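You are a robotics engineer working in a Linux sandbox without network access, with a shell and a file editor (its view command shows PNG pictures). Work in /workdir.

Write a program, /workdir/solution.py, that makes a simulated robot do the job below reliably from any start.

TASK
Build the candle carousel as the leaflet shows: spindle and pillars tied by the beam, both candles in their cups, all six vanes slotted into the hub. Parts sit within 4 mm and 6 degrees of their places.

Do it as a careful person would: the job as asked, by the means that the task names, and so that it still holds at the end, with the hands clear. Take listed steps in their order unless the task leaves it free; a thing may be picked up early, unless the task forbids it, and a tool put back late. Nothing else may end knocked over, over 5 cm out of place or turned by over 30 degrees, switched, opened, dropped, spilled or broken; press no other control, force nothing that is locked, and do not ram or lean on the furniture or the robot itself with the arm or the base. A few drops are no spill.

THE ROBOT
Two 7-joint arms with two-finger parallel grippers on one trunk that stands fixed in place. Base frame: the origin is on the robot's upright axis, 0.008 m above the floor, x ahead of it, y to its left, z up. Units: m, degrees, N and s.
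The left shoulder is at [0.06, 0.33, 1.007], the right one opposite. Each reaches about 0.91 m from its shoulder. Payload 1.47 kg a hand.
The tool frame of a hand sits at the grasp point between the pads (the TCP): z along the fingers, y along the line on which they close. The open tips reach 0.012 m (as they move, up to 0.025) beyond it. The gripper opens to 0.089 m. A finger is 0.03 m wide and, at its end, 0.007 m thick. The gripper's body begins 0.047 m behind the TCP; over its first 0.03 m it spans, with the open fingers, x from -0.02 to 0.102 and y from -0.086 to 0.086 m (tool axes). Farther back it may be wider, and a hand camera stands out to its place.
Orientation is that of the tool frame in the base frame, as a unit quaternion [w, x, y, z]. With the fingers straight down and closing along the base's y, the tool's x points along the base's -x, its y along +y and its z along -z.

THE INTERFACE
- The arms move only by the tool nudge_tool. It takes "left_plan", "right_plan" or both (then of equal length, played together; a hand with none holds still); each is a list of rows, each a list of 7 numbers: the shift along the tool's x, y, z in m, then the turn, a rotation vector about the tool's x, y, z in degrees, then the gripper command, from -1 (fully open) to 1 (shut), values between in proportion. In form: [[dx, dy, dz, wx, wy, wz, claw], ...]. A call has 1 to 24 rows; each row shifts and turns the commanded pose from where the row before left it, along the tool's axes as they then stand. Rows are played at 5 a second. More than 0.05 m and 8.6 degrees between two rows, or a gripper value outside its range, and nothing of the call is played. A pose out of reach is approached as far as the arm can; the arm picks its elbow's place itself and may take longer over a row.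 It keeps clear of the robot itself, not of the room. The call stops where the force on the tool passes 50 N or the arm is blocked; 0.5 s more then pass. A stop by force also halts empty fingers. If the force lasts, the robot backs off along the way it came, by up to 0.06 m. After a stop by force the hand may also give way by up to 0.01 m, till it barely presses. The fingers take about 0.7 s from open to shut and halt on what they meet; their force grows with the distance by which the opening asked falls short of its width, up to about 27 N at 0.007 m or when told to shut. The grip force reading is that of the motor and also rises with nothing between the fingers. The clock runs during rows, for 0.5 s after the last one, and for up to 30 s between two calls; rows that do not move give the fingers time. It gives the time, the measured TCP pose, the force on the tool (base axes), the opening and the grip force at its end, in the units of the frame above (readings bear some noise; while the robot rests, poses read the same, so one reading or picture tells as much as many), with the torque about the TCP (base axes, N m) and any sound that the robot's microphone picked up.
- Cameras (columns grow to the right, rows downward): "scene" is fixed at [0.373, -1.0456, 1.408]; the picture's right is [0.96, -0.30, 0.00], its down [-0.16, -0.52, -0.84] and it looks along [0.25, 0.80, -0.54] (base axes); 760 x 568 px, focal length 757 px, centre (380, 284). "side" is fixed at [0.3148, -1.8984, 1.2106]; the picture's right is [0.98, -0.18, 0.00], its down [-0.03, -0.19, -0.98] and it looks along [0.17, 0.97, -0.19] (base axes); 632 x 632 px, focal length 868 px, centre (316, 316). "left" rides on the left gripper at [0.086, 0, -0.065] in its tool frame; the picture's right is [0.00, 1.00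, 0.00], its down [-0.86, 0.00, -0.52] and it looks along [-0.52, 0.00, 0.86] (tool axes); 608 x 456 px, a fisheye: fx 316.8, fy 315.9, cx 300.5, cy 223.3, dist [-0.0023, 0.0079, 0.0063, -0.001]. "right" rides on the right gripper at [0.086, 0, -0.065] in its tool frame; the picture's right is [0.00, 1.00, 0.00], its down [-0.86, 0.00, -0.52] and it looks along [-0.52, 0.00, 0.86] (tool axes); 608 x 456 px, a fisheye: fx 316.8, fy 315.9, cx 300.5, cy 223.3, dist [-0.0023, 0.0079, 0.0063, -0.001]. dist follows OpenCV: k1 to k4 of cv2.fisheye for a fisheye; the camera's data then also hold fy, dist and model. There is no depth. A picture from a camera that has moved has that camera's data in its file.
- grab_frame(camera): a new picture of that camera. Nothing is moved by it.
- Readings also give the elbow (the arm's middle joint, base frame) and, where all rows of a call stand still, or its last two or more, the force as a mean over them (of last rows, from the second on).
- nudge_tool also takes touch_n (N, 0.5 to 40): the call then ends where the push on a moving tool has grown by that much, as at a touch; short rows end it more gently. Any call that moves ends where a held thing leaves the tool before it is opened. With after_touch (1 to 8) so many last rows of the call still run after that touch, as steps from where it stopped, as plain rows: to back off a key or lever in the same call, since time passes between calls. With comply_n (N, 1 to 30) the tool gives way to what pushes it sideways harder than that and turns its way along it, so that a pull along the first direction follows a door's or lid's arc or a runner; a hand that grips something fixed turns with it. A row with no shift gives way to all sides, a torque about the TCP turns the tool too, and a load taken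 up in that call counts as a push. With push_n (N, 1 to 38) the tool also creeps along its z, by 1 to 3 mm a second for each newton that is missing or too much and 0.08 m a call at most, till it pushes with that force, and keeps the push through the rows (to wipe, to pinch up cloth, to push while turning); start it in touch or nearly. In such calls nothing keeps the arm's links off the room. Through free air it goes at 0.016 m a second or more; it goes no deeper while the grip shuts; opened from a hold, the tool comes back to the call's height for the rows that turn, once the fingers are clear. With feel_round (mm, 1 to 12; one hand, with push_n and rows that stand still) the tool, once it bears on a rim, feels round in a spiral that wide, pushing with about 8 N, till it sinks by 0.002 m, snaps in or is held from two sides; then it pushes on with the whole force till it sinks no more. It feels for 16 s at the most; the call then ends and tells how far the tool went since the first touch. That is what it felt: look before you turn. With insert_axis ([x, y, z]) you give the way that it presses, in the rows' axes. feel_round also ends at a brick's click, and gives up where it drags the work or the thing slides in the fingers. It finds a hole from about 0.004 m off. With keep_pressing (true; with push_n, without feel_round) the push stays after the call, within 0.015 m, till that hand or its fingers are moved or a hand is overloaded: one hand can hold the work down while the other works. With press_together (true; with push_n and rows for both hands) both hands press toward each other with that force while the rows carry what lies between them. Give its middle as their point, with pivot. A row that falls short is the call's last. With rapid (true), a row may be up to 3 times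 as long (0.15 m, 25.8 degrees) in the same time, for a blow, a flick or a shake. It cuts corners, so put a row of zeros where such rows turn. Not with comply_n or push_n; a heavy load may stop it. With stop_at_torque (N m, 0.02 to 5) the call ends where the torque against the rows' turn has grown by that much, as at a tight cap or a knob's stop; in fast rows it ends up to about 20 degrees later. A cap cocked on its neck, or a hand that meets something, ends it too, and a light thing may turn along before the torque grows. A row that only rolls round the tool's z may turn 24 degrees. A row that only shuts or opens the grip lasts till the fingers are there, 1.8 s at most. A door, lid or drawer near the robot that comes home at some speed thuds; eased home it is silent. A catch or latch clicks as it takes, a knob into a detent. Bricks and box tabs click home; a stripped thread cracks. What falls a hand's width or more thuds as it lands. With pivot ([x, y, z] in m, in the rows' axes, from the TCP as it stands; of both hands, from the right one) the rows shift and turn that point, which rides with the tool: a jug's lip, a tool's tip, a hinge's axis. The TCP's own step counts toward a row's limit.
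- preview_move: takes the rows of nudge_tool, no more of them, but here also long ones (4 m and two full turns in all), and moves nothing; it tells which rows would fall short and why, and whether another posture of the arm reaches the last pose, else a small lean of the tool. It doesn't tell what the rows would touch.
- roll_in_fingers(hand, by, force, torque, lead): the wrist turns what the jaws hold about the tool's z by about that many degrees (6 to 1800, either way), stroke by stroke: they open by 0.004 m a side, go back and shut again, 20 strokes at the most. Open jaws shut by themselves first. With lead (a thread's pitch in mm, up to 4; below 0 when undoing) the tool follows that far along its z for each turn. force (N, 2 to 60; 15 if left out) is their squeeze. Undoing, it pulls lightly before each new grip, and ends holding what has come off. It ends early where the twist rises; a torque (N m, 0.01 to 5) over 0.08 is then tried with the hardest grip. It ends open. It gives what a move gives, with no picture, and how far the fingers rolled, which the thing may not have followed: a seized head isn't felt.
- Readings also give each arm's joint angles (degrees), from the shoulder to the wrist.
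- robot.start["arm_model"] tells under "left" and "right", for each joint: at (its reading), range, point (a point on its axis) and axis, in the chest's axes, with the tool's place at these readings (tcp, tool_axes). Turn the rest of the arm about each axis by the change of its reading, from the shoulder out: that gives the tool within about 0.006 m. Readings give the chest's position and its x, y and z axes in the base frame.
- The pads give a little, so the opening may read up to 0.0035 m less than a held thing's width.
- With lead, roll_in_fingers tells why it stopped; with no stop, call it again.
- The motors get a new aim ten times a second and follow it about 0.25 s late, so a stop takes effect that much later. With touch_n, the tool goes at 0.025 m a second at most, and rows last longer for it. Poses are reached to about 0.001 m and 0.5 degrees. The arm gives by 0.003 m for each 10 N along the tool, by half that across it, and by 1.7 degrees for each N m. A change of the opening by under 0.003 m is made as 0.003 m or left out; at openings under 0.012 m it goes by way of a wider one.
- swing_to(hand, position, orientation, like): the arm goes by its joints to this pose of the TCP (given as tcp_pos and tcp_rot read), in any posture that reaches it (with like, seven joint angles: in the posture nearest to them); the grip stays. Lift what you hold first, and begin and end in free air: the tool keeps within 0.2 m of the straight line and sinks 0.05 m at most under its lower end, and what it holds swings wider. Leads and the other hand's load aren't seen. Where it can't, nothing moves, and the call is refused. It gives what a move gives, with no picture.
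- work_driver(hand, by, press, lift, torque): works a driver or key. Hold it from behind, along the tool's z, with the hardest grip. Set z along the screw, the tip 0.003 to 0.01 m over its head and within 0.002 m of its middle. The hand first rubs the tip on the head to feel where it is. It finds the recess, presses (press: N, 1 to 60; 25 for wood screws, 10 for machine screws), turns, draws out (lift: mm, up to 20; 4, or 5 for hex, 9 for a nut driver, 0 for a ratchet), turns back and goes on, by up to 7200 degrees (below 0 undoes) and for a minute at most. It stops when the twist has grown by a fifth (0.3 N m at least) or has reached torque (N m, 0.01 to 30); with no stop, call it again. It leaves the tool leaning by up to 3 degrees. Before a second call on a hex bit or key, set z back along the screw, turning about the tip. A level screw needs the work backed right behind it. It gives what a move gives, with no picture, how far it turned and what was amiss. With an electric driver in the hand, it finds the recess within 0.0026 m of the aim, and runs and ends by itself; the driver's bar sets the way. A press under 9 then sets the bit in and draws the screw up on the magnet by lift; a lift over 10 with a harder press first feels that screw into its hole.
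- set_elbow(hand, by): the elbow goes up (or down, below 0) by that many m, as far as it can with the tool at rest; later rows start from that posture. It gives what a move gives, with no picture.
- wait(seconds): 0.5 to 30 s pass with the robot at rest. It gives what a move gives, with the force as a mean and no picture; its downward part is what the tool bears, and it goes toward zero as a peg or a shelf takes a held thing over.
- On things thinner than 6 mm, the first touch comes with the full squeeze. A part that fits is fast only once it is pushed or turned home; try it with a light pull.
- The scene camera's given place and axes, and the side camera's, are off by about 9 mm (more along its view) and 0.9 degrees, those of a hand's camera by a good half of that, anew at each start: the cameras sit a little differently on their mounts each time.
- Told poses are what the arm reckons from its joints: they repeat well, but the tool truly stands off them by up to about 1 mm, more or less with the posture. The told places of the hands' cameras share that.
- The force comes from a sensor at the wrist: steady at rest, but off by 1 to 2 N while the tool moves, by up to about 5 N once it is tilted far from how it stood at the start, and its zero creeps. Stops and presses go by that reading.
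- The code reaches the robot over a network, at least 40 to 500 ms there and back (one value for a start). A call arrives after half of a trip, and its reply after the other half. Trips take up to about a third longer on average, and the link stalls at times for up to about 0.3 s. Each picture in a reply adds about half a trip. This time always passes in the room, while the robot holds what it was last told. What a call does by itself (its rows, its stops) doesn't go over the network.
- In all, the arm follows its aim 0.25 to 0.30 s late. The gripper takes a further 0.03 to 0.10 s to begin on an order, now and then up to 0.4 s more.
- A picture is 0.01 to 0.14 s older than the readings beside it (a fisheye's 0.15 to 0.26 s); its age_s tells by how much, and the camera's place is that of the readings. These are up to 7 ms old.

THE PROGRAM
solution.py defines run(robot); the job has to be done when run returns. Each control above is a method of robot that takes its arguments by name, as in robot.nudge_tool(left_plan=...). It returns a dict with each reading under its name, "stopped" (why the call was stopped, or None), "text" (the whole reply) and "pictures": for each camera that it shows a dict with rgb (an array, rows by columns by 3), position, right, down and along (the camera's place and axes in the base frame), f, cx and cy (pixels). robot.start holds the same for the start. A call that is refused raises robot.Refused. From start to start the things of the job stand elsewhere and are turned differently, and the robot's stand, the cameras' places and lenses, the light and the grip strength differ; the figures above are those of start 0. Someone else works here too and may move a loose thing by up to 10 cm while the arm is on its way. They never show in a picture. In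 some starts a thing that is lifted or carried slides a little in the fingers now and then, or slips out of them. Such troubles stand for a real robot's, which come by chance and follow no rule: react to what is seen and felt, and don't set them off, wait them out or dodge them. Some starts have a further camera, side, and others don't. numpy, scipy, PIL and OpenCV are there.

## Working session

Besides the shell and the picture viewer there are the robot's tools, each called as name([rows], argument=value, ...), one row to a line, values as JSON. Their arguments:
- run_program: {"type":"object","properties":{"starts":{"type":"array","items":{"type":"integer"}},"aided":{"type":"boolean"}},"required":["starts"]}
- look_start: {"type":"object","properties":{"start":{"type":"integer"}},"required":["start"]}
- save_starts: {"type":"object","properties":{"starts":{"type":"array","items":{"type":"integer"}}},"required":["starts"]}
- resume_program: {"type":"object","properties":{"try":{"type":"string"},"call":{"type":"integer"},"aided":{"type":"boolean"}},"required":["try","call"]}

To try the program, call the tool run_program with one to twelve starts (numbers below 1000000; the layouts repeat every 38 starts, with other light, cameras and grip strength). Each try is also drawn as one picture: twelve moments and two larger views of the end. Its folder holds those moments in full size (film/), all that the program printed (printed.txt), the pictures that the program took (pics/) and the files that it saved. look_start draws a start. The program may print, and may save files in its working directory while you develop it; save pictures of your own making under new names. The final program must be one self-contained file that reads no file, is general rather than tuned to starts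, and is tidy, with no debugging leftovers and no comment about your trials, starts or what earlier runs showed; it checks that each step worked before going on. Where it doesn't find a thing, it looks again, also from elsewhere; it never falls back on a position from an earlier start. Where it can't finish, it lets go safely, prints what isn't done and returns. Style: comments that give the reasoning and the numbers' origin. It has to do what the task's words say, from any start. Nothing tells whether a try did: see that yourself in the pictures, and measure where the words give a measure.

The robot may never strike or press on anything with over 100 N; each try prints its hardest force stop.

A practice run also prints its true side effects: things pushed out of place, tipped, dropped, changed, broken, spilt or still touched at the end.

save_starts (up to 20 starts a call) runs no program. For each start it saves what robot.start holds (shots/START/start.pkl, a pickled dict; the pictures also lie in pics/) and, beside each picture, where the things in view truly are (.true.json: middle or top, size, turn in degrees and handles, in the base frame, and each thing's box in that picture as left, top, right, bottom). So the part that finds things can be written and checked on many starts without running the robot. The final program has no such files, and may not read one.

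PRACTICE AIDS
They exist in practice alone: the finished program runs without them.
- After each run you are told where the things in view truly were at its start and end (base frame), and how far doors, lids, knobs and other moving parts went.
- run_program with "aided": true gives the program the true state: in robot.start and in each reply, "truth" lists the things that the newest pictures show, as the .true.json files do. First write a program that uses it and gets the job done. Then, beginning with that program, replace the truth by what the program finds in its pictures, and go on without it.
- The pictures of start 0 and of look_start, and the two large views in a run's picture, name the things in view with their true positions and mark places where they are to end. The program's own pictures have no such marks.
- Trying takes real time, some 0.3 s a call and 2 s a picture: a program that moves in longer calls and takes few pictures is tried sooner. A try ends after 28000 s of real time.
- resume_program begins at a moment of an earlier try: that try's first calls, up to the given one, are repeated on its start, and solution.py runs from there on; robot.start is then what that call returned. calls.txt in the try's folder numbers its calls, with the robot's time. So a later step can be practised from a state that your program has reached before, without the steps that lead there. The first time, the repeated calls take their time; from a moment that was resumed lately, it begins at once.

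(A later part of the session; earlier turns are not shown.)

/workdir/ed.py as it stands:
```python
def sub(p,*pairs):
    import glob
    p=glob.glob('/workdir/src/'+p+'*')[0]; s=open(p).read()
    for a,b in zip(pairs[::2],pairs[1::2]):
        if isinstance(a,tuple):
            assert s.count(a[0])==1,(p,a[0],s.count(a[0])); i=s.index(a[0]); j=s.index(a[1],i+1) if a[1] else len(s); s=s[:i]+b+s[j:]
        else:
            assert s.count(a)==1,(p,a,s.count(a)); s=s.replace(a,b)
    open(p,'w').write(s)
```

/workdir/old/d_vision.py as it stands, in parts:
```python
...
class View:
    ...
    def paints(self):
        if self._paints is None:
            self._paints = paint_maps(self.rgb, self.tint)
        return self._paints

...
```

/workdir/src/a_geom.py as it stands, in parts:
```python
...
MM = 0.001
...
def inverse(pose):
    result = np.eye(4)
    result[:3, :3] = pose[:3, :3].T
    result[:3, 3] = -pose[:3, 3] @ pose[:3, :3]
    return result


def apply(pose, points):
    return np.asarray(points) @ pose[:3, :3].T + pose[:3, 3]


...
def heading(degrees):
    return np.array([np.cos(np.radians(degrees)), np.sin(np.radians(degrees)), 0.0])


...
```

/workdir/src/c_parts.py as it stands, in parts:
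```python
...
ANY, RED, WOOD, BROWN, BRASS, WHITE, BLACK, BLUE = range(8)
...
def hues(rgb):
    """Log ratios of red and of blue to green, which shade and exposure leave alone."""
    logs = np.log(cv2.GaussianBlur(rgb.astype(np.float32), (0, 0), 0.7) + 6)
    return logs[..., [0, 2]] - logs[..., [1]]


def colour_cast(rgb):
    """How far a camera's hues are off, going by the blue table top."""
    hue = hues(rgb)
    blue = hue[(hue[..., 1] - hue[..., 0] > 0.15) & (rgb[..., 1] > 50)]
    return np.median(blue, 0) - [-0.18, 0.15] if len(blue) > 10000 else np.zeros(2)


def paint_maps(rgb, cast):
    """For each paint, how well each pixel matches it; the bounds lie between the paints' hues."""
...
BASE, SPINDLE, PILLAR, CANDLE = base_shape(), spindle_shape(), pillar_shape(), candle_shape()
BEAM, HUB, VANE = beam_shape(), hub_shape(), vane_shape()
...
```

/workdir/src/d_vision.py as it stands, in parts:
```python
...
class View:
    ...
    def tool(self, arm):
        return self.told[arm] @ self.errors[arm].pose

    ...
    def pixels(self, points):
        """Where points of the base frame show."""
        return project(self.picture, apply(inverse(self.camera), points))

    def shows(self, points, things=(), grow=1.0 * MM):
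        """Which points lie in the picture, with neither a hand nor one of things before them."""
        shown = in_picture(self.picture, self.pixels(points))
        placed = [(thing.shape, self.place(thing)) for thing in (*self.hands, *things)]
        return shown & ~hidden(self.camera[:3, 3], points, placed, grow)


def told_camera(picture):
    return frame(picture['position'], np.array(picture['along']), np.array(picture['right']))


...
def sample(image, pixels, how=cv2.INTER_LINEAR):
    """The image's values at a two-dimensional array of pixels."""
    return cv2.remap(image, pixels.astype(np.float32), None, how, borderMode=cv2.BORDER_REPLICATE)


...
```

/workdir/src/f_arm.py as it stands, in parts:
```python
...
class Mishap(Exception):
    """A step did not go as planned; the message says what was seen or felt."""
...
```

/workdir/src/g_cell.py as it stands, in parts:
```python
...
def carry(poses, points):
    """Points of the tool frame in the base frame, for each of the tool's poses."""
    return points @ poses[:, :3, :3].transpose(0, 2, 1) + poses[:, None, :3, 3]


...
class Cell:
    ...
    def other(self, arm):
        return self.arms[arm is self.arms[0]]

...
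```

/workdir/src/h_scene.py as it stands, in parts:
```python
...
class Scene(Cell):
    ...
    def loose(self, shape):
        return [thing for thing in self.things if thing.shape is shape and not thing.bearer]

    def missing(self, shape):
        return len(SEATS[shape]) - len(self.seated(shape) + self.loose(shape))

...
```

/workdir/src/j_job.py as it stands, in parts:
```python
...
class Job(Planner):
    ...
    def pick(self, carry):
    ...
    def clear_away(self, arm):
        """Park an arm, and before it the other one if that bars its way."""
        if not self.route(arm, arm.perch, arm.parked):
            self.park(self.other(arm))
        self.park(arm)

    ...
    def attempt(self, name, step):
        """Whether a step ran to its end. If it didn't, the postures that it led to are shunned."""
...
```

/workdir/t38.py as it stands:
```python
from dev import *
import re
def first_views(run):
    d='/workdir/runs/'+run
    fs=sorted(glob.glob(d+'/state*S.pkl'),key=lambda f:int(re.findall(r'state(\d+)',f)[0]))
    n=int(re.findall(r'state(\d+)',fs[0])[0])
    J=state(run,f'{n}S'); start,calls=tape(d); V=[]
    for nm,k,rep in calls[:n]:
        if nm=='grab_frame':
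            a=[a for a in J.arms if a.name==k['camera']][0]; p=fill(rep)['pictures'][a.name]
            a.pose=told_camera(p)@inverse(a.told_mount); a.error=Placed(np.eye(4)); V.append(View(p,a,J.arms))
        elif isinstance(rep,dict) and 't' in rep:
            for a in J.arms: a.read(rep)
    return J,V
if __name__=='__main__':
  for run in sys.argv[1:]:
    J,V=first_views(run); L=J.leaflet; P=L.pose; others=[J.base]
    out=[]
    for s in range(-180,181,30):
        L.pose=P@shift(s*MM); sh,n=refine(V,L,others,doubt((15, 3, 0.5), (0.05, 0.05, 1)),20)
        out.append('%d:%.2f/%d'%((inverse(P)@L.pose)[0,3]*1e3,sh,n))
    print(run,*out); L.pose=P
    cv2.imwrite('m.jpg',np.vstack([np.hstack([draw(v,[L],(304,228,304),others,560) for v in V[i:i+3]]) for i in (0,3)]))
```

View /workdir/runs/030_start109/film.png

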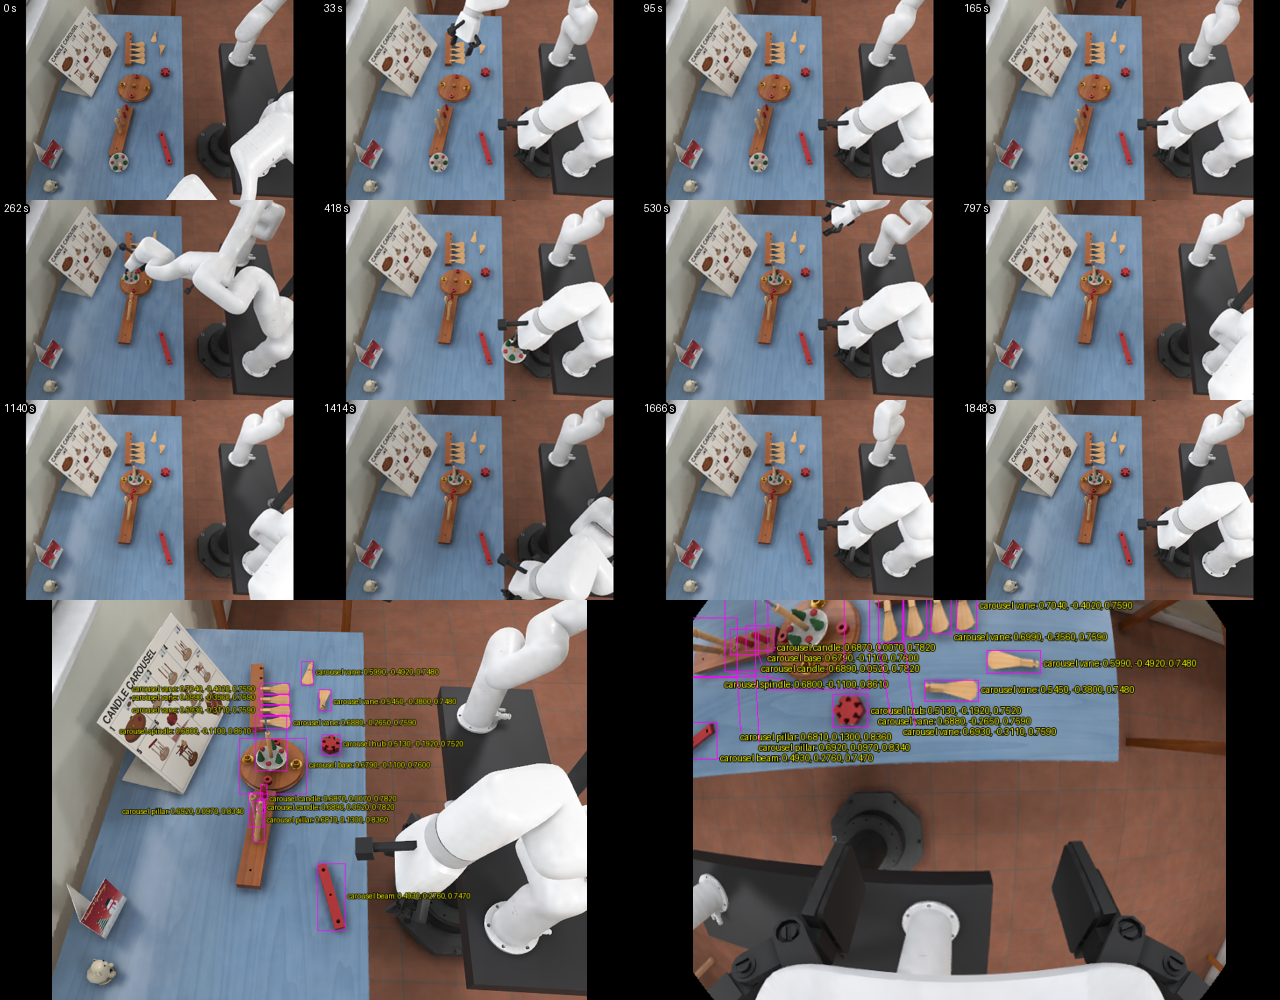

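```bash
cd /workdir && grep "cand pillar" runs/030_start109/log.txt | head -6; cat > t42.py <<'E'
from t38 import *
J,V=first_views(sys.argv[1])
print([a.cast for a in J.arms],[colour_cast(v.picture['rgb']) for v in V])
st=J.robot.start['pictures']
row=lambda f:np.hstack([f(v) for v in (V[1],V[2],V[5])])
im=np.vstack([row(lambda v:v.picture['rgb'][...,::-1]),row(lambda v:(np.dstack([v.paints[WHITE],v.paints[WOOD],v.paints[BROWN]])*255).astype(np.uint8)),np.hstack([st['left']['rgb'][...,::-1],st['right']['rgb'][...,::-1],st['right']['rgb']*0])])
cv2.imwrite('m.jpg',im)
E
python t42.py 030_start109
```

```text
[26 41s] cand pillar 0.38 0.19 394 [ 0.6  -0.58  0.75] [-0.07  1.    0.  ] False
[26 41s] cand pillar 0.37 0.32 336 [ 0.6  -0.61  0.75] [-0.04  1.    0.  ] False
[26 41s] cand pillar 0.37 0.19 414 [ 0.6  -0.56  0.75] [-0.09  1.    0.  ] False
[26 41s] cand pillar 0.33 0.56 465 [0.72 0.17 0.75] [-0.  0.  1.] False
[26 41s] cand pillar 0.32 0.3 279 [ 0.55 -0.42  0.75] [-0.13  0.99  0.  ] False
[26 41s] cand pillar 0.32 0.15 354 [ 0.56 -0.49  0.75] [-0.11  0.99  0.  ] False
[array([ 0.05, -0.04]), array([0., 0.])] [array([ 0.05, -0.03]), array([ 0.05, -0.03]), array([ 0.04, -0.02]), array([0., 0.]), array([ 0.13, -0.04]), array([ 0.13, -0.04])]
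```

View /workdir/m.jpg

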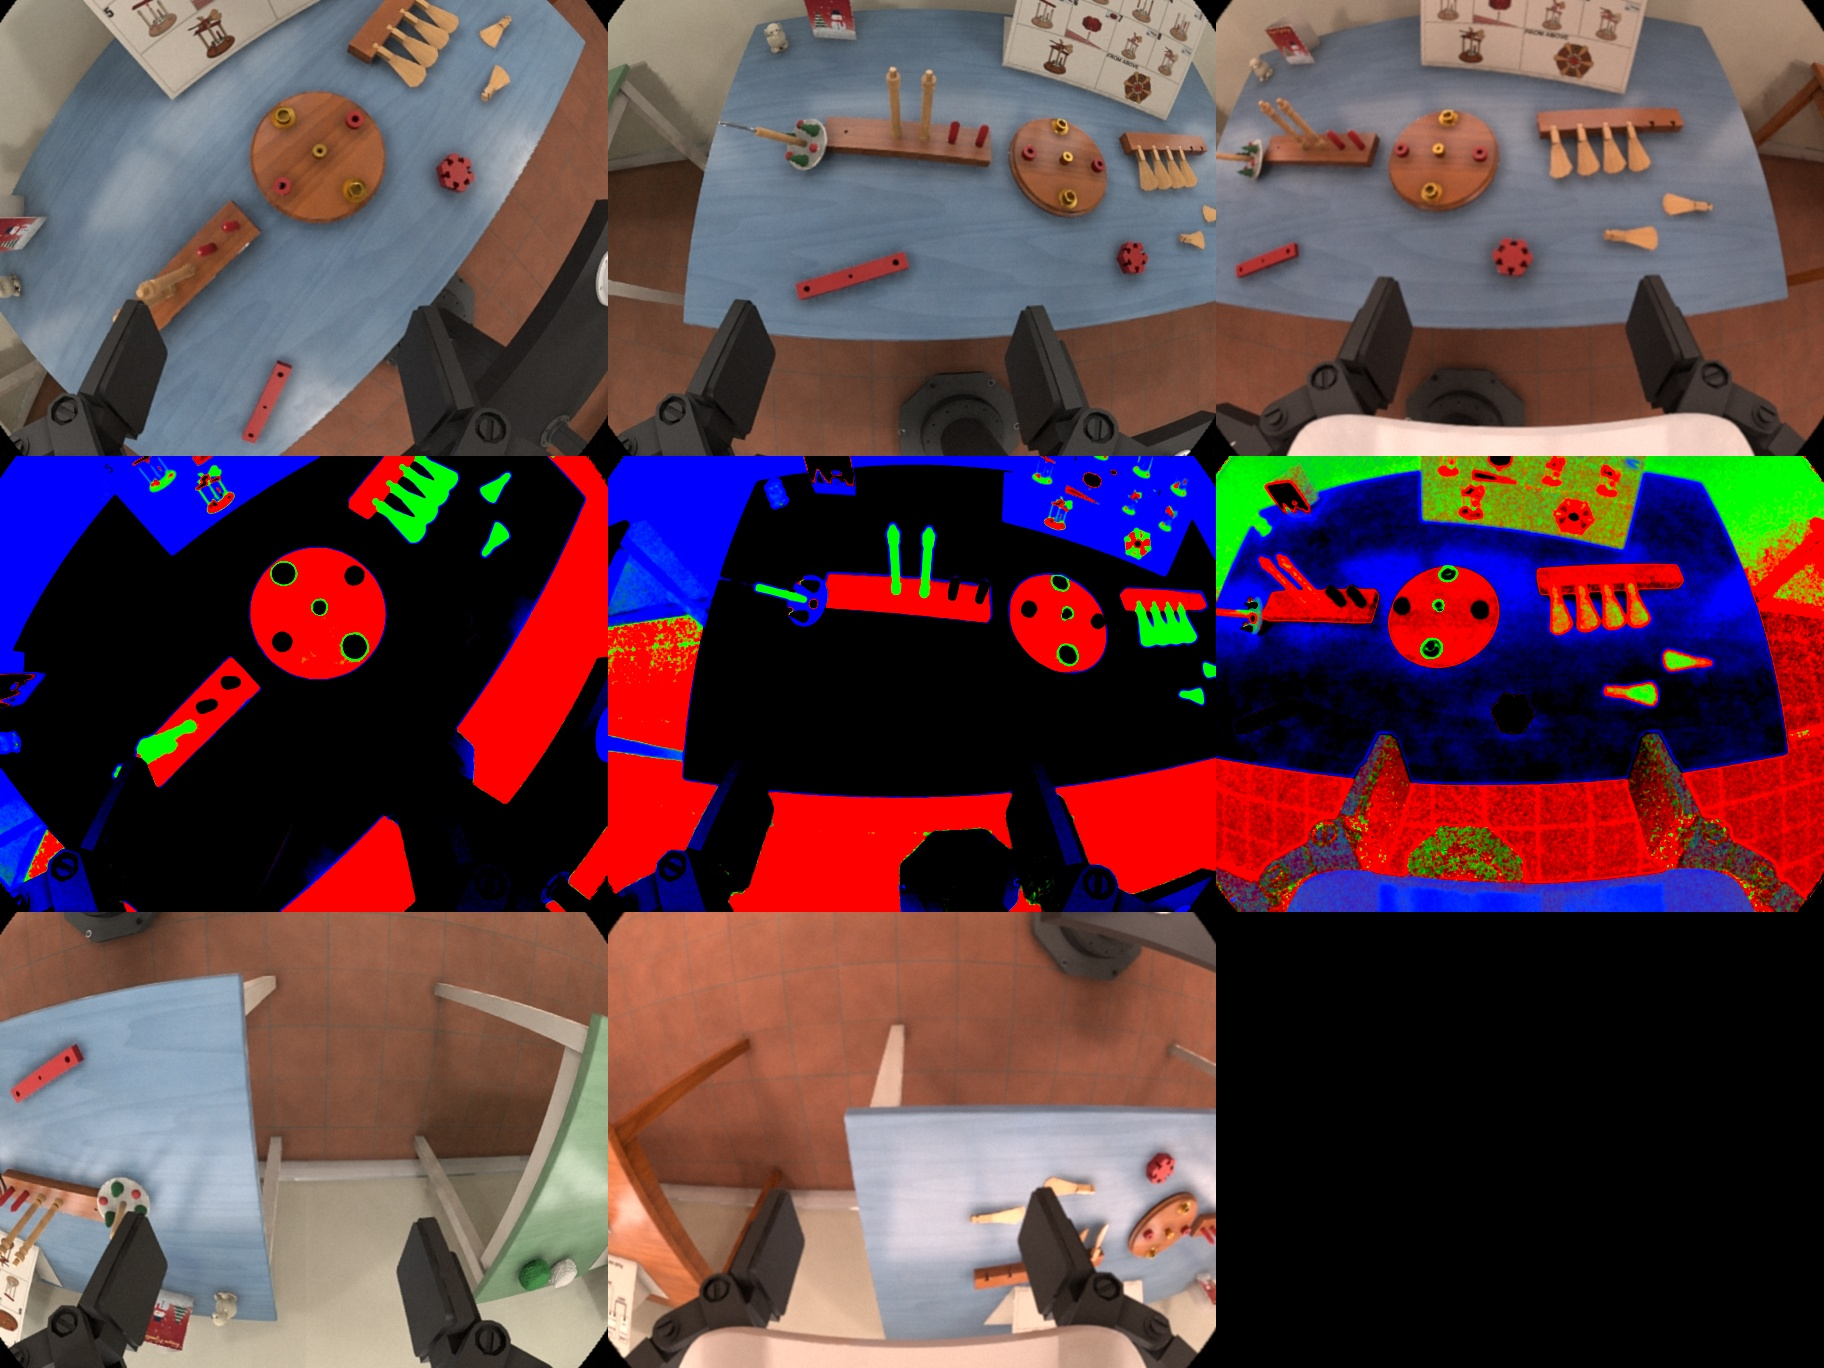

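```bash
cd /workdir && cat > t43.py <<'E'
from t38 import *
runs=sorted(os.path.basename(d) for d in glob.glob('runs/02[2-6]*')+glob.glob('runs/03*'))
out=[]
for run in runs[int(sys.argv[1])::2]:
    J,V=first_views(run)
    for v in V[:6]:
        rgb=v.picture['rgb']; h=hues(rgb); d=dict(run=run,arm=v.arm.name,old=v.arm.cast,rgb=rgb[::2,::2],h=h[::2,::2].astype(np.float16))
        def at(P): 
            P=np.array(P); P=P[v.shows(P)]
            return np.median(sample(h,v.pixels(P)[None])[0],0) if len(P)>2 else np.full(2,np.nan)
        d['wood']=at([apply(t.place,[x*MM,0,0]) for t in J.loose(VANE) for x in (55,60,65,70)])
        d['brown']=at([apply(J.base.place,r*heading(a)+.018*Z) for r in (.035,.04) for a in range(0,360,15)])
        d['red']=at([apply(t.place,[x*MM,0,.013]) for t in J.loose(BEAM) for x in (-50,-40,-30,-20,20,30,40,50)])
        d['black']=np.median(sample(h,v.pixels(apply(v.tool(v.arm),np.array([(x,s*44.5,z) for s in(-1,1) for x in range(-8,9,2) for z in range(-15,3,2)])*MM))[None])[0],0)
        out.append(d)
pickle.dump(out,open(f'/tmp/hue{sys.argv[1]}.pkl','wb'))
E
(python t43.py 0 & python t43.py 1; wait)
cat > t44.py <<'E'
import pickle,numpy as np,collections
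np.set_printoptions(precision=3,suppress=True,linewidth=200)
D=sum((pickle.load(open(f'/tmp/hue{i}.pkl','rb')) for i in (0,1)),[])
def q(d,lo):
    h=d['h'].astype(np.float32)[(d['rgb'][...,1]>50)&(d['rgb'].max(2)<250)]; b=h[:,1]-h[:,0]
    return np.median(h[b>np.quantile(b,lo)],0)
def near(d,w):
    h=d['h'].astype(np.float32)[(d['rgb'][...,1]>50)&(d['rgb'].max(2)<250)]; b=h[:,1]-h[:,0]
    return np.median(h[b>np.quantile(b,.9)-w],0)
E={'none':[np.zeros(2)]*len(D),'old':[d['old'] for d in D],'q75':[q(d,.75) for d in D],'near':[near(d,.2) for d in D],'black':[d['black'] for d in D],'brown':[d['brown'] for d in D]}
keys=[(d['run'],d['arm']) for d in D]
for n in ('q75','near','black','brown'):
    E[n+'_med']=[np.nanmedian([e for e,k in zip(E[n],keys) if k==key],0) for key in keys]
E['near_1st']=[E['near'][keys.index(k)] for k in keys]
for n,e in E.items():
    e=np.array(e); s=f'{n:10s} {np.nanmean(e,0)} '
    for p in ('wood','brown'):
        r=np.array([d[p] for d in D])-e; u=r@[1,.7]
        s+=f' {p} {np.nanstd(r,0)} ruddy {np.nanpercentile(u,[0,2,50,98,100])}'
    print(s)
e=np.array(E['near_med']); print(np.percentile(e,[0,2,16,50,84,98,100],axis=0).T, np.median(e-np.array(E['old']),0))
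E
python t44.py; grep -n "MISHAP" runs/030_start100/log.txt | head -3
```

```text
none       [0. 0.]  wood [0.034 0.047] ruddy [-0.056 -0.047 -0.008  0.038  0.098] brown [0.059 0.087] ruddy [0.114 0.138 0.182 0.237 0.314]
old        [-0.004  0.002]  wood [0.025 0.04 ] ruddy [-0.05  -0.033 -0.006  0.036  0.098] brown [0.055 0.085] ruddy [0.128 0.153 0.183 0.226 0.314]
q75        [-0.202  0.174]  wood [0.019 0.039] ruddy [0.032 0.054 0.07  0.113 0.14 ] brown [0.051 0.083] ruddy [0.21  0.234 0.261 0.301 0.323]
near       [-0.19   0.163]  wood [0.019 0.039] ruddy [0.028 0.05  0.065 0.108 0.136] brown [0.05  0.083] ruddy [0.205 0.229 0.255 0.297 0.319]
black      [-0.004  0.029]  wood [0.032 0.044] ruddy [-0.068 -0.053 -0.025  0.017  0.054] brown [0.059 0.088] ruddy [0.114 0.131 0.166 0.207 0.247]
brown      [ 0.452 -0.384]  wood [0.054 0.089] ruddy [-0.263 -0.229 -0.19  -0.151 -0.124] brown [0. 0.] ruddy [0. 0. 0. 0. 0.]
q75_med    [-0.202  0.174]  wood [0.019 0.039] ruddy [0.039 0.054 0.07  0.11  0.133] brown [0.052 0.084] ruddy [0.208 0.234 0.261 0.299 0.324]
near_med   [-0.189  0.163]  wood [0.019 0.039] ruddy [0.033 0.047 0.065 0.106 0.127] brown [0.052 0.084] ruddy [0.204 0.229 0.255 0.294 0.319]
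black_med  [-0.005  0.029]  wood [0.026 0.041] ruddy [-0.068 -0.054 -0.024  0.021  0.045] brown [0.056 0.085] ruddy [0.1   0.129 0.166 0.21  0.247]
brown_med  [ 0.473 -0.42 ]  wood [0.024 0.047] ruddy [-0.265 -0.224 -0.187 -0.149 -0.114] brown [0.051 0.084] ruddy [-0.075 -0.034  0.     0.043  0.055]
near_1st   [-0.187  0.163]  wood [0.019 0.039] ruddy [0.028 0.046 0.064 0.105 0.126] brown [0.052 0.084] ruddy [0.205 0.228 0.253 0.293 0.319]
[[-0.273 -0.24  -0.211 -0.187 -0.171 -0.126 -0.022]
 [ 0.088  0.114  0.146  0.164  0.183  0.214  0.226]] [-0.183  0.161]
392:[565 1066s] MISHAP vane 5 of 6 the vane is not where it was
425:[609 1143s] MISHAP vane 5 of 6 the right hand found no free way
456:[644 1207s] MISHAP vane 5 of 6 the right hand found no free way
```

View /workdir/runs/030_start100/film.png

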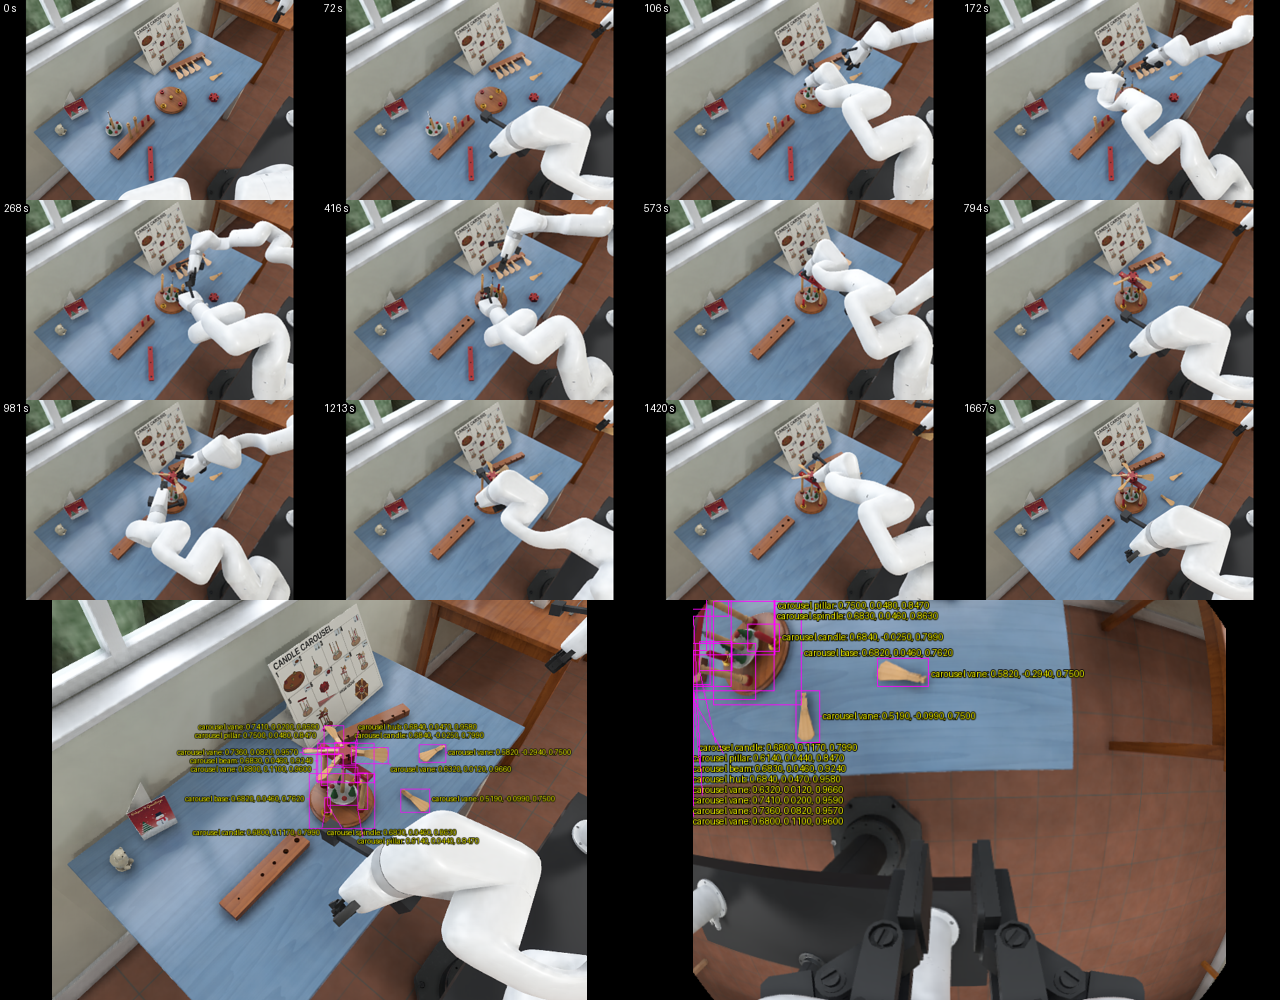

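```bash
cd /workdir && sed -n 372,458p runs/030_start100/log.txt | grep -v "cand\|errors" | cut -c1-420
```

```text
[537 1007s]   measured hub ['0.93 56'] [ 0.56  0.05  0.07 -3.44  0.62 -0.31] 
[537 1007s]   shares ba 0.76/94 sp 0.57/4 pi 0.00/0 pi 0.00/0 be 0.92/46 hu 0.93/56 ca 0.85/17 ca 0.71/11 va 0.63/75 va 0.89/73 va 0.91/51 va 0.90/76
[537 1007s] pre-grasp vane 0.93 [ 0.14 -0.14 -0.25  0.7   5.54 -0.86]
[539 1012s] gap 12.0 [-0.6 -0.4  0.3]
[543 1025s] turned None [-0.4 -1.  -0.5] [-0. -0.  0.]
[547 1029s]   measured hub ['0.96 66'] [ 0.02  1.03  0.05 -1.76  2.2   0.21] 
[547 1029s]   shares ba 0.67/90 sp 0.83/15 pi 0.00/0 pi 0.73/19 be 0.87/42 hu 0.96/66 ca 0.77/10 ca 0.00/0 va 0.96/73 va 0.94/76 va 0.93/56 va 0.95/76
[547 1029s] PLAN vane right 1.28 35 [  3.  44.  -0.  95. -68.  13.  84.] True [ 38.  26.  -0.  89. -34.  43.  67.]
[551 1039s] pre-grasp vane 0.91 [-0.09 -0.24 -0.05  0.   -0.   -0.11]
[553 1044s] gap 12.0 [-0.1 -0.5  0.3]
[557 1054s] vantage 5.48
[557 1054s] watch [  0.   249.05  21.79] [-5. 29. -0. 80. 54. 83. 72.]
[560 1060s] vantage 8.22
[560 1060s] watch [-176.1   176.1    21.79] [-11.  10.   0. 132. 104.  74. 129.]
[565 1066s]   measured hub ['0.62 78', '0.62 74', '0.94 69'] [-0.85  0.99  0.06 -2.49  2.65  0.06] 
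[565 1066s]   measured vane ['0.96 76', '0.85 78', '0.79 21'] [-0.73  0.09 -0.07  0.45 -1.1  -0.46] 
[565 1066s]   shares ba 0.78/270 sp 0.90/164 pi 0.95/142 pi 0.94/137 be 0.86/153 hu 0.74/221 ca 0.86/39 ca 0.93/71 va 0.93/199 va 0.25/118 va 0.53/142 va 0.82/187 va 0.92/175
[565 1066s] MISHAP vane 5 of 6 the vane is not where it was
[597 1117s] base [681.88  46.77 742.77] 0.68 552 [-2.39 -4.29  0.6  -0.45  0.3   0.17] [ 2.37 -2.81  1.56  0.34  0.08  0.4 ]
[597 1117s] seat? hub 0.78 [ 0.38 -1.44  0.23  2.31 -2.63  0.05] [ 0. -0.  0.]
[597 1117s] seat? vane 0.98 [-0.23 -0.07  0.1  -0.41  2.41  0.07] [ 0. -0.  0.]
[597 1117s] seat? vane 0.98 [-0.03 -0.32 -0.21 -0.88  2.22  0.12] [ 0. -0.  0.]
[597 1117s] seat? vane 0.97 [ 0.03 -0.4  -0.12 -0.84  2.74  0.34] [ 0. -0.  0.]
[597 1117s] seat? vane 0.96 [-0.25  0.09 -0.01 -0.12  3.12  0.12] [ 0. -0.  0.]
[597 1117s] seat? vane 0.05 [-0.02  0.04 -0.03 -0.62  0.39  1.27] [ 0. -0.  0.]
[597 1117s] seat? vane 0.0 [ 0.08 -0.15 -0.04  1.06  1.4  -2.53] [ 0. -0.  0.]
[597 1117s] seat? beam 0.95 [ 0.35  0.02 -0.15 -0.59  0.05 -0.04] [ 0. -0.  0.]
[597 1117s] seat? pillar 0.91 [ 0.23  0.    0.36  0.21 -0.21  0.  ] [ 0. -0.  0.]
[597 1117s] seat? pillar 0.85 [ 0.35  0.6  -0.27  0.14 -0.19  0.  ] [ 0. -0.  0.]
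[597 1117s] seat? spindle 0.91 [ 0.32  0.48  1.11  0.65  0.23 -0.  ] [ 0. -0.  0.]
[597 1117s] SURVEY 6 [('ba', 682, 47, 763), ('va', 365, -389, 1129), ('hu+', 683, 46, 958), ('va+', 646, -4, 959), ('va+', 707, -12, 958), ('va+', 745, 37, 961), ('va+', 660, 102, 965), ('be+', 682, 47, 924), ('pi+', 614, 45, 847), ('pi+', 750, 49, 847), ('sp+', 683, 46, 864), ('ca+', 684, -24, 799), ('ca+', 680, 118, 799), ('le', 988, -241, 876), ('bl', 678, 363, 754), ('ra', 800, -265, 756), ('va', 582, -294, 751)]
[597 1117s] TURN left 0.18 35 15
[602 1130s]   measured hub ['0.95 60'] [ 0.16 -1.07 -0.    2.04 -2.02 -0.15] 
[602 1130s]   shares ba 0.72/80 hu 0.95/60 va 0.90/75 va 0.95/73 va 0.96/73 va 0.92/47 be 0.84/60 pi 0.00/0 pi 0.15/10 sp 0.88/21 ca 0.00/0 ca 0.50/7
[602 1130s] pre-grasp vane 0.95 [ 0.15 -0.02 -0.44  0.16 -1.3   0.38]
[604 1136s] gap 12.0 [0.  0.3 1.1]
[605 1139s] turned None [-0.4  0.   1. ] [ 0. -0.  0.]
[609 1143s]   measured hub ['0.95 63'] [ 0.15 -0.61  0.21  2.47 -3.33  0.18] 
[609 1143s]   shares ba 0.71/90 hu 0.95/63 va 0.91/75 va 0.95/73 va 0.95/73 va 0.88/49 be 0.82/41 pi 0.00/0 pi 0.00/0 sp 0.85/17 ca 0.00/0 ca 0.67/9
[609 1143s] PLAN vane right 0.64 35 [-13. -42.  -0. 129.   4.  73. -14.] True [ 35.  22.  -0.  97. -25.  30.  47.]
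[609 1143s] MISHAP vane 5 of 6 the right hand found no free way
[632 1180s] base [681.87  46.97 742.82] 0.67 380 [-2.39 -4.29  0.6  -0.45  0.3   0.17] [ 2.37 -2.81  1.56  0.34  0.08  0.4 ]
[632 1180s] seat? hub 0.83 [ 1.15 -1.21 -0.48  3.3   0.95 -0.03] [0. 0. 0.]
[632 1180s] seat? vane 0.98 [ 0.01 -0.04  0.3  -0.51  2.89  0.13] [0. 0. 0.]
[632 1180s] seat? vane 0.96 [-0.09  0.17  0.24 -0.87  2.9   0.1 ] [0. 0. 0.]
[632 1180s] seat? vane 0.96 [ 0.2  -0.1   0.33 -0.02  2.88  0.01] [0. 0. 0.]
[632 1180s] seat? vane 0.93 [ 0.28 -0.01  0.09  0.01  2.66 -0.03] [0. 0. 0.]
[632 1180s] seat? vane 0.01 [ 0.05 -0.05  0.08 -0.17 -0.84 -2.28] [0. 0. 0.]
[632 1180s] seat? vane 0.0 [ 0.06 -0.02  0.21  0.01 -2.65 -1.67] [0. 0. 0.]
[632 1180s] seat? beam 0.9 [ 0.29 -0.34 -0.36 -0.29 -0.11  0.15] [0. 0. 0.]
[632 1180s] seat? pillar 0.87 [ 0.14 -0.17 -0.24  0.34 -0.15  0.  ] [0. 0. 0.]
[632 1180s] seat? pillar 0.86 [ 0.41 -0.18  0.56  0.45 -0.07  0.  ] [0. 0. 0.]
[632 1180s] seat? spindle 0.86 [ 0.31  0.22  0.53  0.43  0.27 -0.  ] [0. 0. 0.]
[632 1180s] SURVEY 4 [('ba', 682, 47, 763), ('va', 366, -389, 1129), ('hu+', 683, 45, 958), ('va+', 721, -4, 957), ('va+', 659, -12, 958), ('va+', 745, 53, 960), ('va+', 646, 95, 965), ('be+', 682, 47, 924), ('pi+', 750, 48, 847), ('pi+', 614, 44, 847), ('sp+', 683, 46, 863), ('ca+', 680, 118, 799), ('ca+', 684, -24, 799), ('le', 988, -241, 876), ('bl', 678, 362, 755), ('ra', 800, -265, 756), ('va', 582, -294, 751)]
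[632 1180s] TURN left 0.16 35 15
[637 1194s]   measured hub ['0.95 71'] [ 0.98 -0.48  0.18  3.77  0.93 -0.28] 
[637 1194s]   shares ba 0.74/89 hu 0.95/71 va 0.93/73 va 0.92/75 va 0.96/73 va 0.88/49 be 0.83/44 pi 0.00/0 pi 0.00/0 sp 0.81/18 ca 0.67/9 ca 0.00/0
[637 1194s] pre-grasp vane 0.95 [-0.23 -0.12  0.7   0.16 -0.7  -0.03]
[639 1200s] gap 12.3 [-0.5  0.2  1.3]
[640 1202s] turned None [-0.2 -0.1  1.6] [ 0. -0.  0.]
[644 1207s]   measured hub ['0.93 58'] [ 0.51 -0.76 -0.06  3.34  0.96 -0.06] 
[644 1207s]   shares ba 0.69/96 hu 0.93/58 va 0.95/73 va 0.96/75 va 0.96/73 va 0.94/50 be 0.81/49 pi 0.00/0 pi 0.00/0 sp 0.82/14 ca 0.75/9 ca 0.79/11
[644 1207s] PLAN vane right 0.62 35 [-12. -42.  -0. 129.   4.  73. -14.] True [ 32.  21.  -0. 100.  -9.  25.  20.]
[644 1207s] MISHAP vane 5 of 6 the right hand found no free way
[671 1246s] base [682.26  46.77 742.74] 0.71 693 [-2.39 -4.29  0.6  -0.45  0.3   0.17] [ 2.37 -2.81  1.56  0.34  0.08  0.4 ]
[671 1246s] seat? hub 0.83 [ 0.8  -1.23  0.2   2.78  1.13 -0.03] [ 0. -0.  0.]
```

```bash
cd /workdir && python - <<'E'
from ed import sub
sub('c_', ('def colour_cast(rgb):', 'def paint_maps('), '''def colour_cast(rgb):
    """How far a camera's hues are off, going by the table top, the bluest thing in a picture of it."""
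    hue = hues(rgb)[(rgb[..., 1] > 50) & (rgb.max(2) < 250)]
    blueness = hue[:, 1] - hue[:, 0]
    return np.median(hue[blueness > np.quantile(blueness, 0.9) - 0.2], 0) - [-0.18, 0.16]


''')
sub('f_', """        self.cast = colour_cast(start['pictures'][name]['rgb'])
""", """        self.cast = None    # its camera's colour cast, once that has seen the table
""")
sub('g_', """            arm.pose = told_camera(picture) @ inverse(arm.told_mount)
""", """            arm.pose = told_camera(picture) @ inverse(arm.told_mount)
            if arm.cast is None:
                arm.cast = colour_cast(picture['rgb'])
""")
sub('h_', """            raise Mishap('the base was not found')
""", """            raise Mishap('the base was not found')
        for shape in (SPINDLE, PILLAR):
            # These stand so tall that a hand could run into one that it doesn't know of.
            if self.missing(shape):
                raise Mishap(f'a {shape.name} was not found')
""")
sub('j_', """        if not carry.part.holder:
            self.pick(carry)
""", """        if carry.part.holder:
            self.clear_away(self.other(carry.arm))
        else:
            self.pick(carry)
""", """            lost = not self.attempt(name, step)
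""", """            lost = not self.attempt(name, step)
            for arm in self.arms:
                # After every third try, what is still held is put down to be taken anew.
                arm.astray |= tries[name] % 3 == 0
""")
E
sed -i "s/a.error=Placed(np.eye(4)); V.append/a.error=Placed(np.eye(4)); a.cast=colour_cast(p['rgb']) if a.cast is None else a.cast; V.append/" t38.py
grep -n "MISHAP" -B6 -A3 runs/030_start108/log.txt | cut -c1-250; grep "PLAN\|TURN" runs/030_start108/log.txt | cut -c1-150
```

```text
489-[643 1224s] turned None [-0.3 -0.6  0.8] [-0. -0.  0.]
490-[647 1229s]   measured hub ['0.87 66'] [-0.22  0.26 -0.04 -1.74  2.94 -0.46] 
491-[647 1229s]   errors [ 0.4 -0.  -0.2 -0.1 -0.1 -0.1]
492-[647 1229s]   shares ba 0.67/72 sp 0.85/23 pi 0.67/18 pi 0.00/0 be 0.89/32 hu 0.87/66 ca 0.00/1 ca 0.00/0 va 0.90/77 va 0.92/75 va 0.91/74 va 0.83/49
493-[647 1229s] PLAN vane right 1.49 42 [-41.  39.  -2. 158. -80. -60.  21.] True [  28.   15.    0.  101.   44.   63. -102.]
494-[656 1250s] pre-grasp vane 0.93 [-0.03 -0.1  -0.07  0.02  0.09 -0.13]
495:[657 1254s] MISHAP vane 5 of 6 the fingers met something on their way to the vane
496-[691 1307s] base [492.81  91.29 747.33] 0.63 517 [-2.3  -1.44  0.8   0.32  0.03 -0.51] [-2.66  1.17  4.63  0.1   0.23  0.63]
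497-[691 1307s] seat? hub 0.75 [ 3.67  3.16 -2.08 -3.46  0.87  0.03] [-0.32 -4.21  0.  ]
498-[691 1307s] seat? vane 0.96 [ 0.38  0.62  0.99 -0.26  2.75 -0.12] [-0.32 -4.21  0.  ]
[26 38s] PLAN spindle left 0.0 30 [-17.  30.   0.  94.   1.  55.  -4.] True [ 29.  -3.  -0. 148.  -0.   5.   0.]
[60 132s] PLAN pillar left 0.16 35 [  9.  32.  -0.  93. -33.  74. 129.] True [  12.   29.    0.   96.   36.   70. -124.]
[100 214s] PLAN pillar left 0.18 35 [  5.  27.  -0. 101. -35.  70. 128.] True [ 50.   4.  -0. 132. -43.  57. 124.]
[181 364s] PLAN candle left 0.23 0 [  4.  33.  -0.  97.   0.  50. -71.] True [ 36.  22.  -0. 112.  -0.  46.  -8.]
[224 452s] PLAN candle left 0.27 60 [  1.  37.   0. 141.   1. -58.  -0.] True [ -1.  31.  -1. 155. -44. -65.  -4.]
[259 515s] PLAN beam left 0.35 0 [-16.   2.  -0. 154.   0.  25. -21.] True [ 29.   6.  -0. 114.  -0.  61.  30.]
[368 681s] PLAN hub left 0.16 0 [ 51.  27.  -0. 115.   0.  37. -87.] True [ 29.   4.  -0. 110.  -0.  65. -90.]
[402 740s] PLAN vane right 0.74 42 [  7.  26.   1. 150.   5. -41.  -1.] True [ 45.  -2.  -1. 132. -44.  12.  52.]
[438 829s] PLAN vane left 0.96 35 [ 53.  50.  -1.  81. -53.  39.  96.] True [ 12.  -8.   1. 127.  39.  56. -98.]
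[488 938s] TURN left 1.15 35 -85
[503 978s] PLAN vane right 0.86 42 [ 31.  30.   4. 140.  41. -38. -12.] True [ 33.   5.   0. 116.  46.  43. -85.]
[537 1041s] PLAN vane right 1.11 42 [ 39.  32.   4. 133.  53. -36. -18.] True [ 47.  -2.  -1. 130. -45.  17.  57.]
[632 1195s] TURN left 0.68 35 -85
[647 1229s] PLAN vane right 1.49 42 [-41.  39.  -2. 158. -80. -60.  21.] True [  28.   15.    0.  101.   44.   63. -102.]
[691 1307s] TURN left 0.12 35 0
[703 1334s] PLAN vane right 1.57 35 [-39.  34.  -2. 154. -87. -53.  33.] True [ 30.  15.   0. 101.  38.  61. -99.]
[745 1404s] TURN left 0.51 35 70
[762 1442s] TURN left 0.18 42 15
[773 1463s] TURN left 0.48 35 70
[787 1496s] PLAN vane right 1.91 50 [ 47.  40.   2. 127.  55. -46. -14.] True [ 49.  -1.  -1. 129. -67.  21.  83.]
[822 1562s] TURN left 0.23 35 -20
```

save_starts(starts=[1000,1001,1002,1003,1004,1005,1006,1007,1008,1009,1010,1011,1012,1013,1014,1015,1016,1017,1018,1019])

```text
shots/1000: start.pkl, pics/000_scene.true.json, pics/000_right.true.json, pics/000_left.true.json, pics/000_side.true.json
shots/1001: start.pkl, pics/000_scene.true.json, pics/000_right.true.json, pics/000_left.true.json, pics/000_side.true.json
shots/1002: start.pkl, pics/000_scene.true.json, pics/000_right.true.json, pics/000_left.true.json, pics/000_side.true.json
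shots/1003: start.pkl, pics/000_scene.true.json, pics/000_right.true.json, pics/000_left.true.json, pics/000_side.true.json
shots/1004: start.pkl, pics/000_scene.true.json, pics/000_right.true.json, pics/000_left.true.json, pics/000_side.true.json
shots/1005: start.pkl, pics/000_scene.true.json, pics/000_right.true.json, pics/000_left.true.json, pics/000_side.true.json
shots/1006: start.pkl, pics/000_scene.true.json, pics/000_right.true.json, pics/000_left.true.json, pics/000_side.true.json
shots/1007: start.pkl, pics/000_scene.true.json, pics/000_right.true.json, pics/000_left.true.json, pics/000_side.true.json
shots/1008: start.pkl, pics/000_scene.true.json, pics/000_right.true.json, pics/000_left.true.json, pics/000_side.true.json
shots/1009: start.pkl, pics/000_scene.true.json, pics/000_right.true.json, pics/000_left.true.json, pics/000_side.true.json
shots/1010: start.pkl, pics/000_scene.true.json, pics/000_right.true.json, pics/000_left.true.json, pics/000_side.true.json
shots/1011: start.pkl, pics/000_scene.true.json, pics/000_right.true.json, pics/000_left.true.json, pics/000_side.true.json
shots/1012: start.pkl, pics/000_scene.true.json, pics/000_right.true.json, pics/000_left.true.json, pics/000_side.true.json
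shots/1013: start.pkl, pics/000_scene.true.json, pics/000_right.true.json, pics/000_left.true.json, pics/000_side.true.json
shots/1014: start.pkl, pics/000_scene.true.json, pics/000_right.true.json, pics/000_left.true.json, pics/000_side.true.json
shots/1015: start.pkl, pics/000_scene.true.json, pics/000_right.true.json, pics/000_left.true.json, pics/000_side.true.json
shots/1016: start.pkl, pics/000_scene.true.json, pics/000_right.true.json, pics/000_left.true.json, pics/000_side.true.json
shots/1017: start.pkl, pics/000_scene.true.json, pics/000_right.true.json, pics/000_left.true.json, pics/000_side.true.json
shots/1018: start.pkl, pics/000_scene.true.json, pics/000_right.true.json, pics/000_left.true.json, pics/000_side.true.json
shots/1019: start.pkl, pics/000_scene.true.json, pics/000_right.true.json, pics/000_left.true.json, pics/000_side.true.json
```

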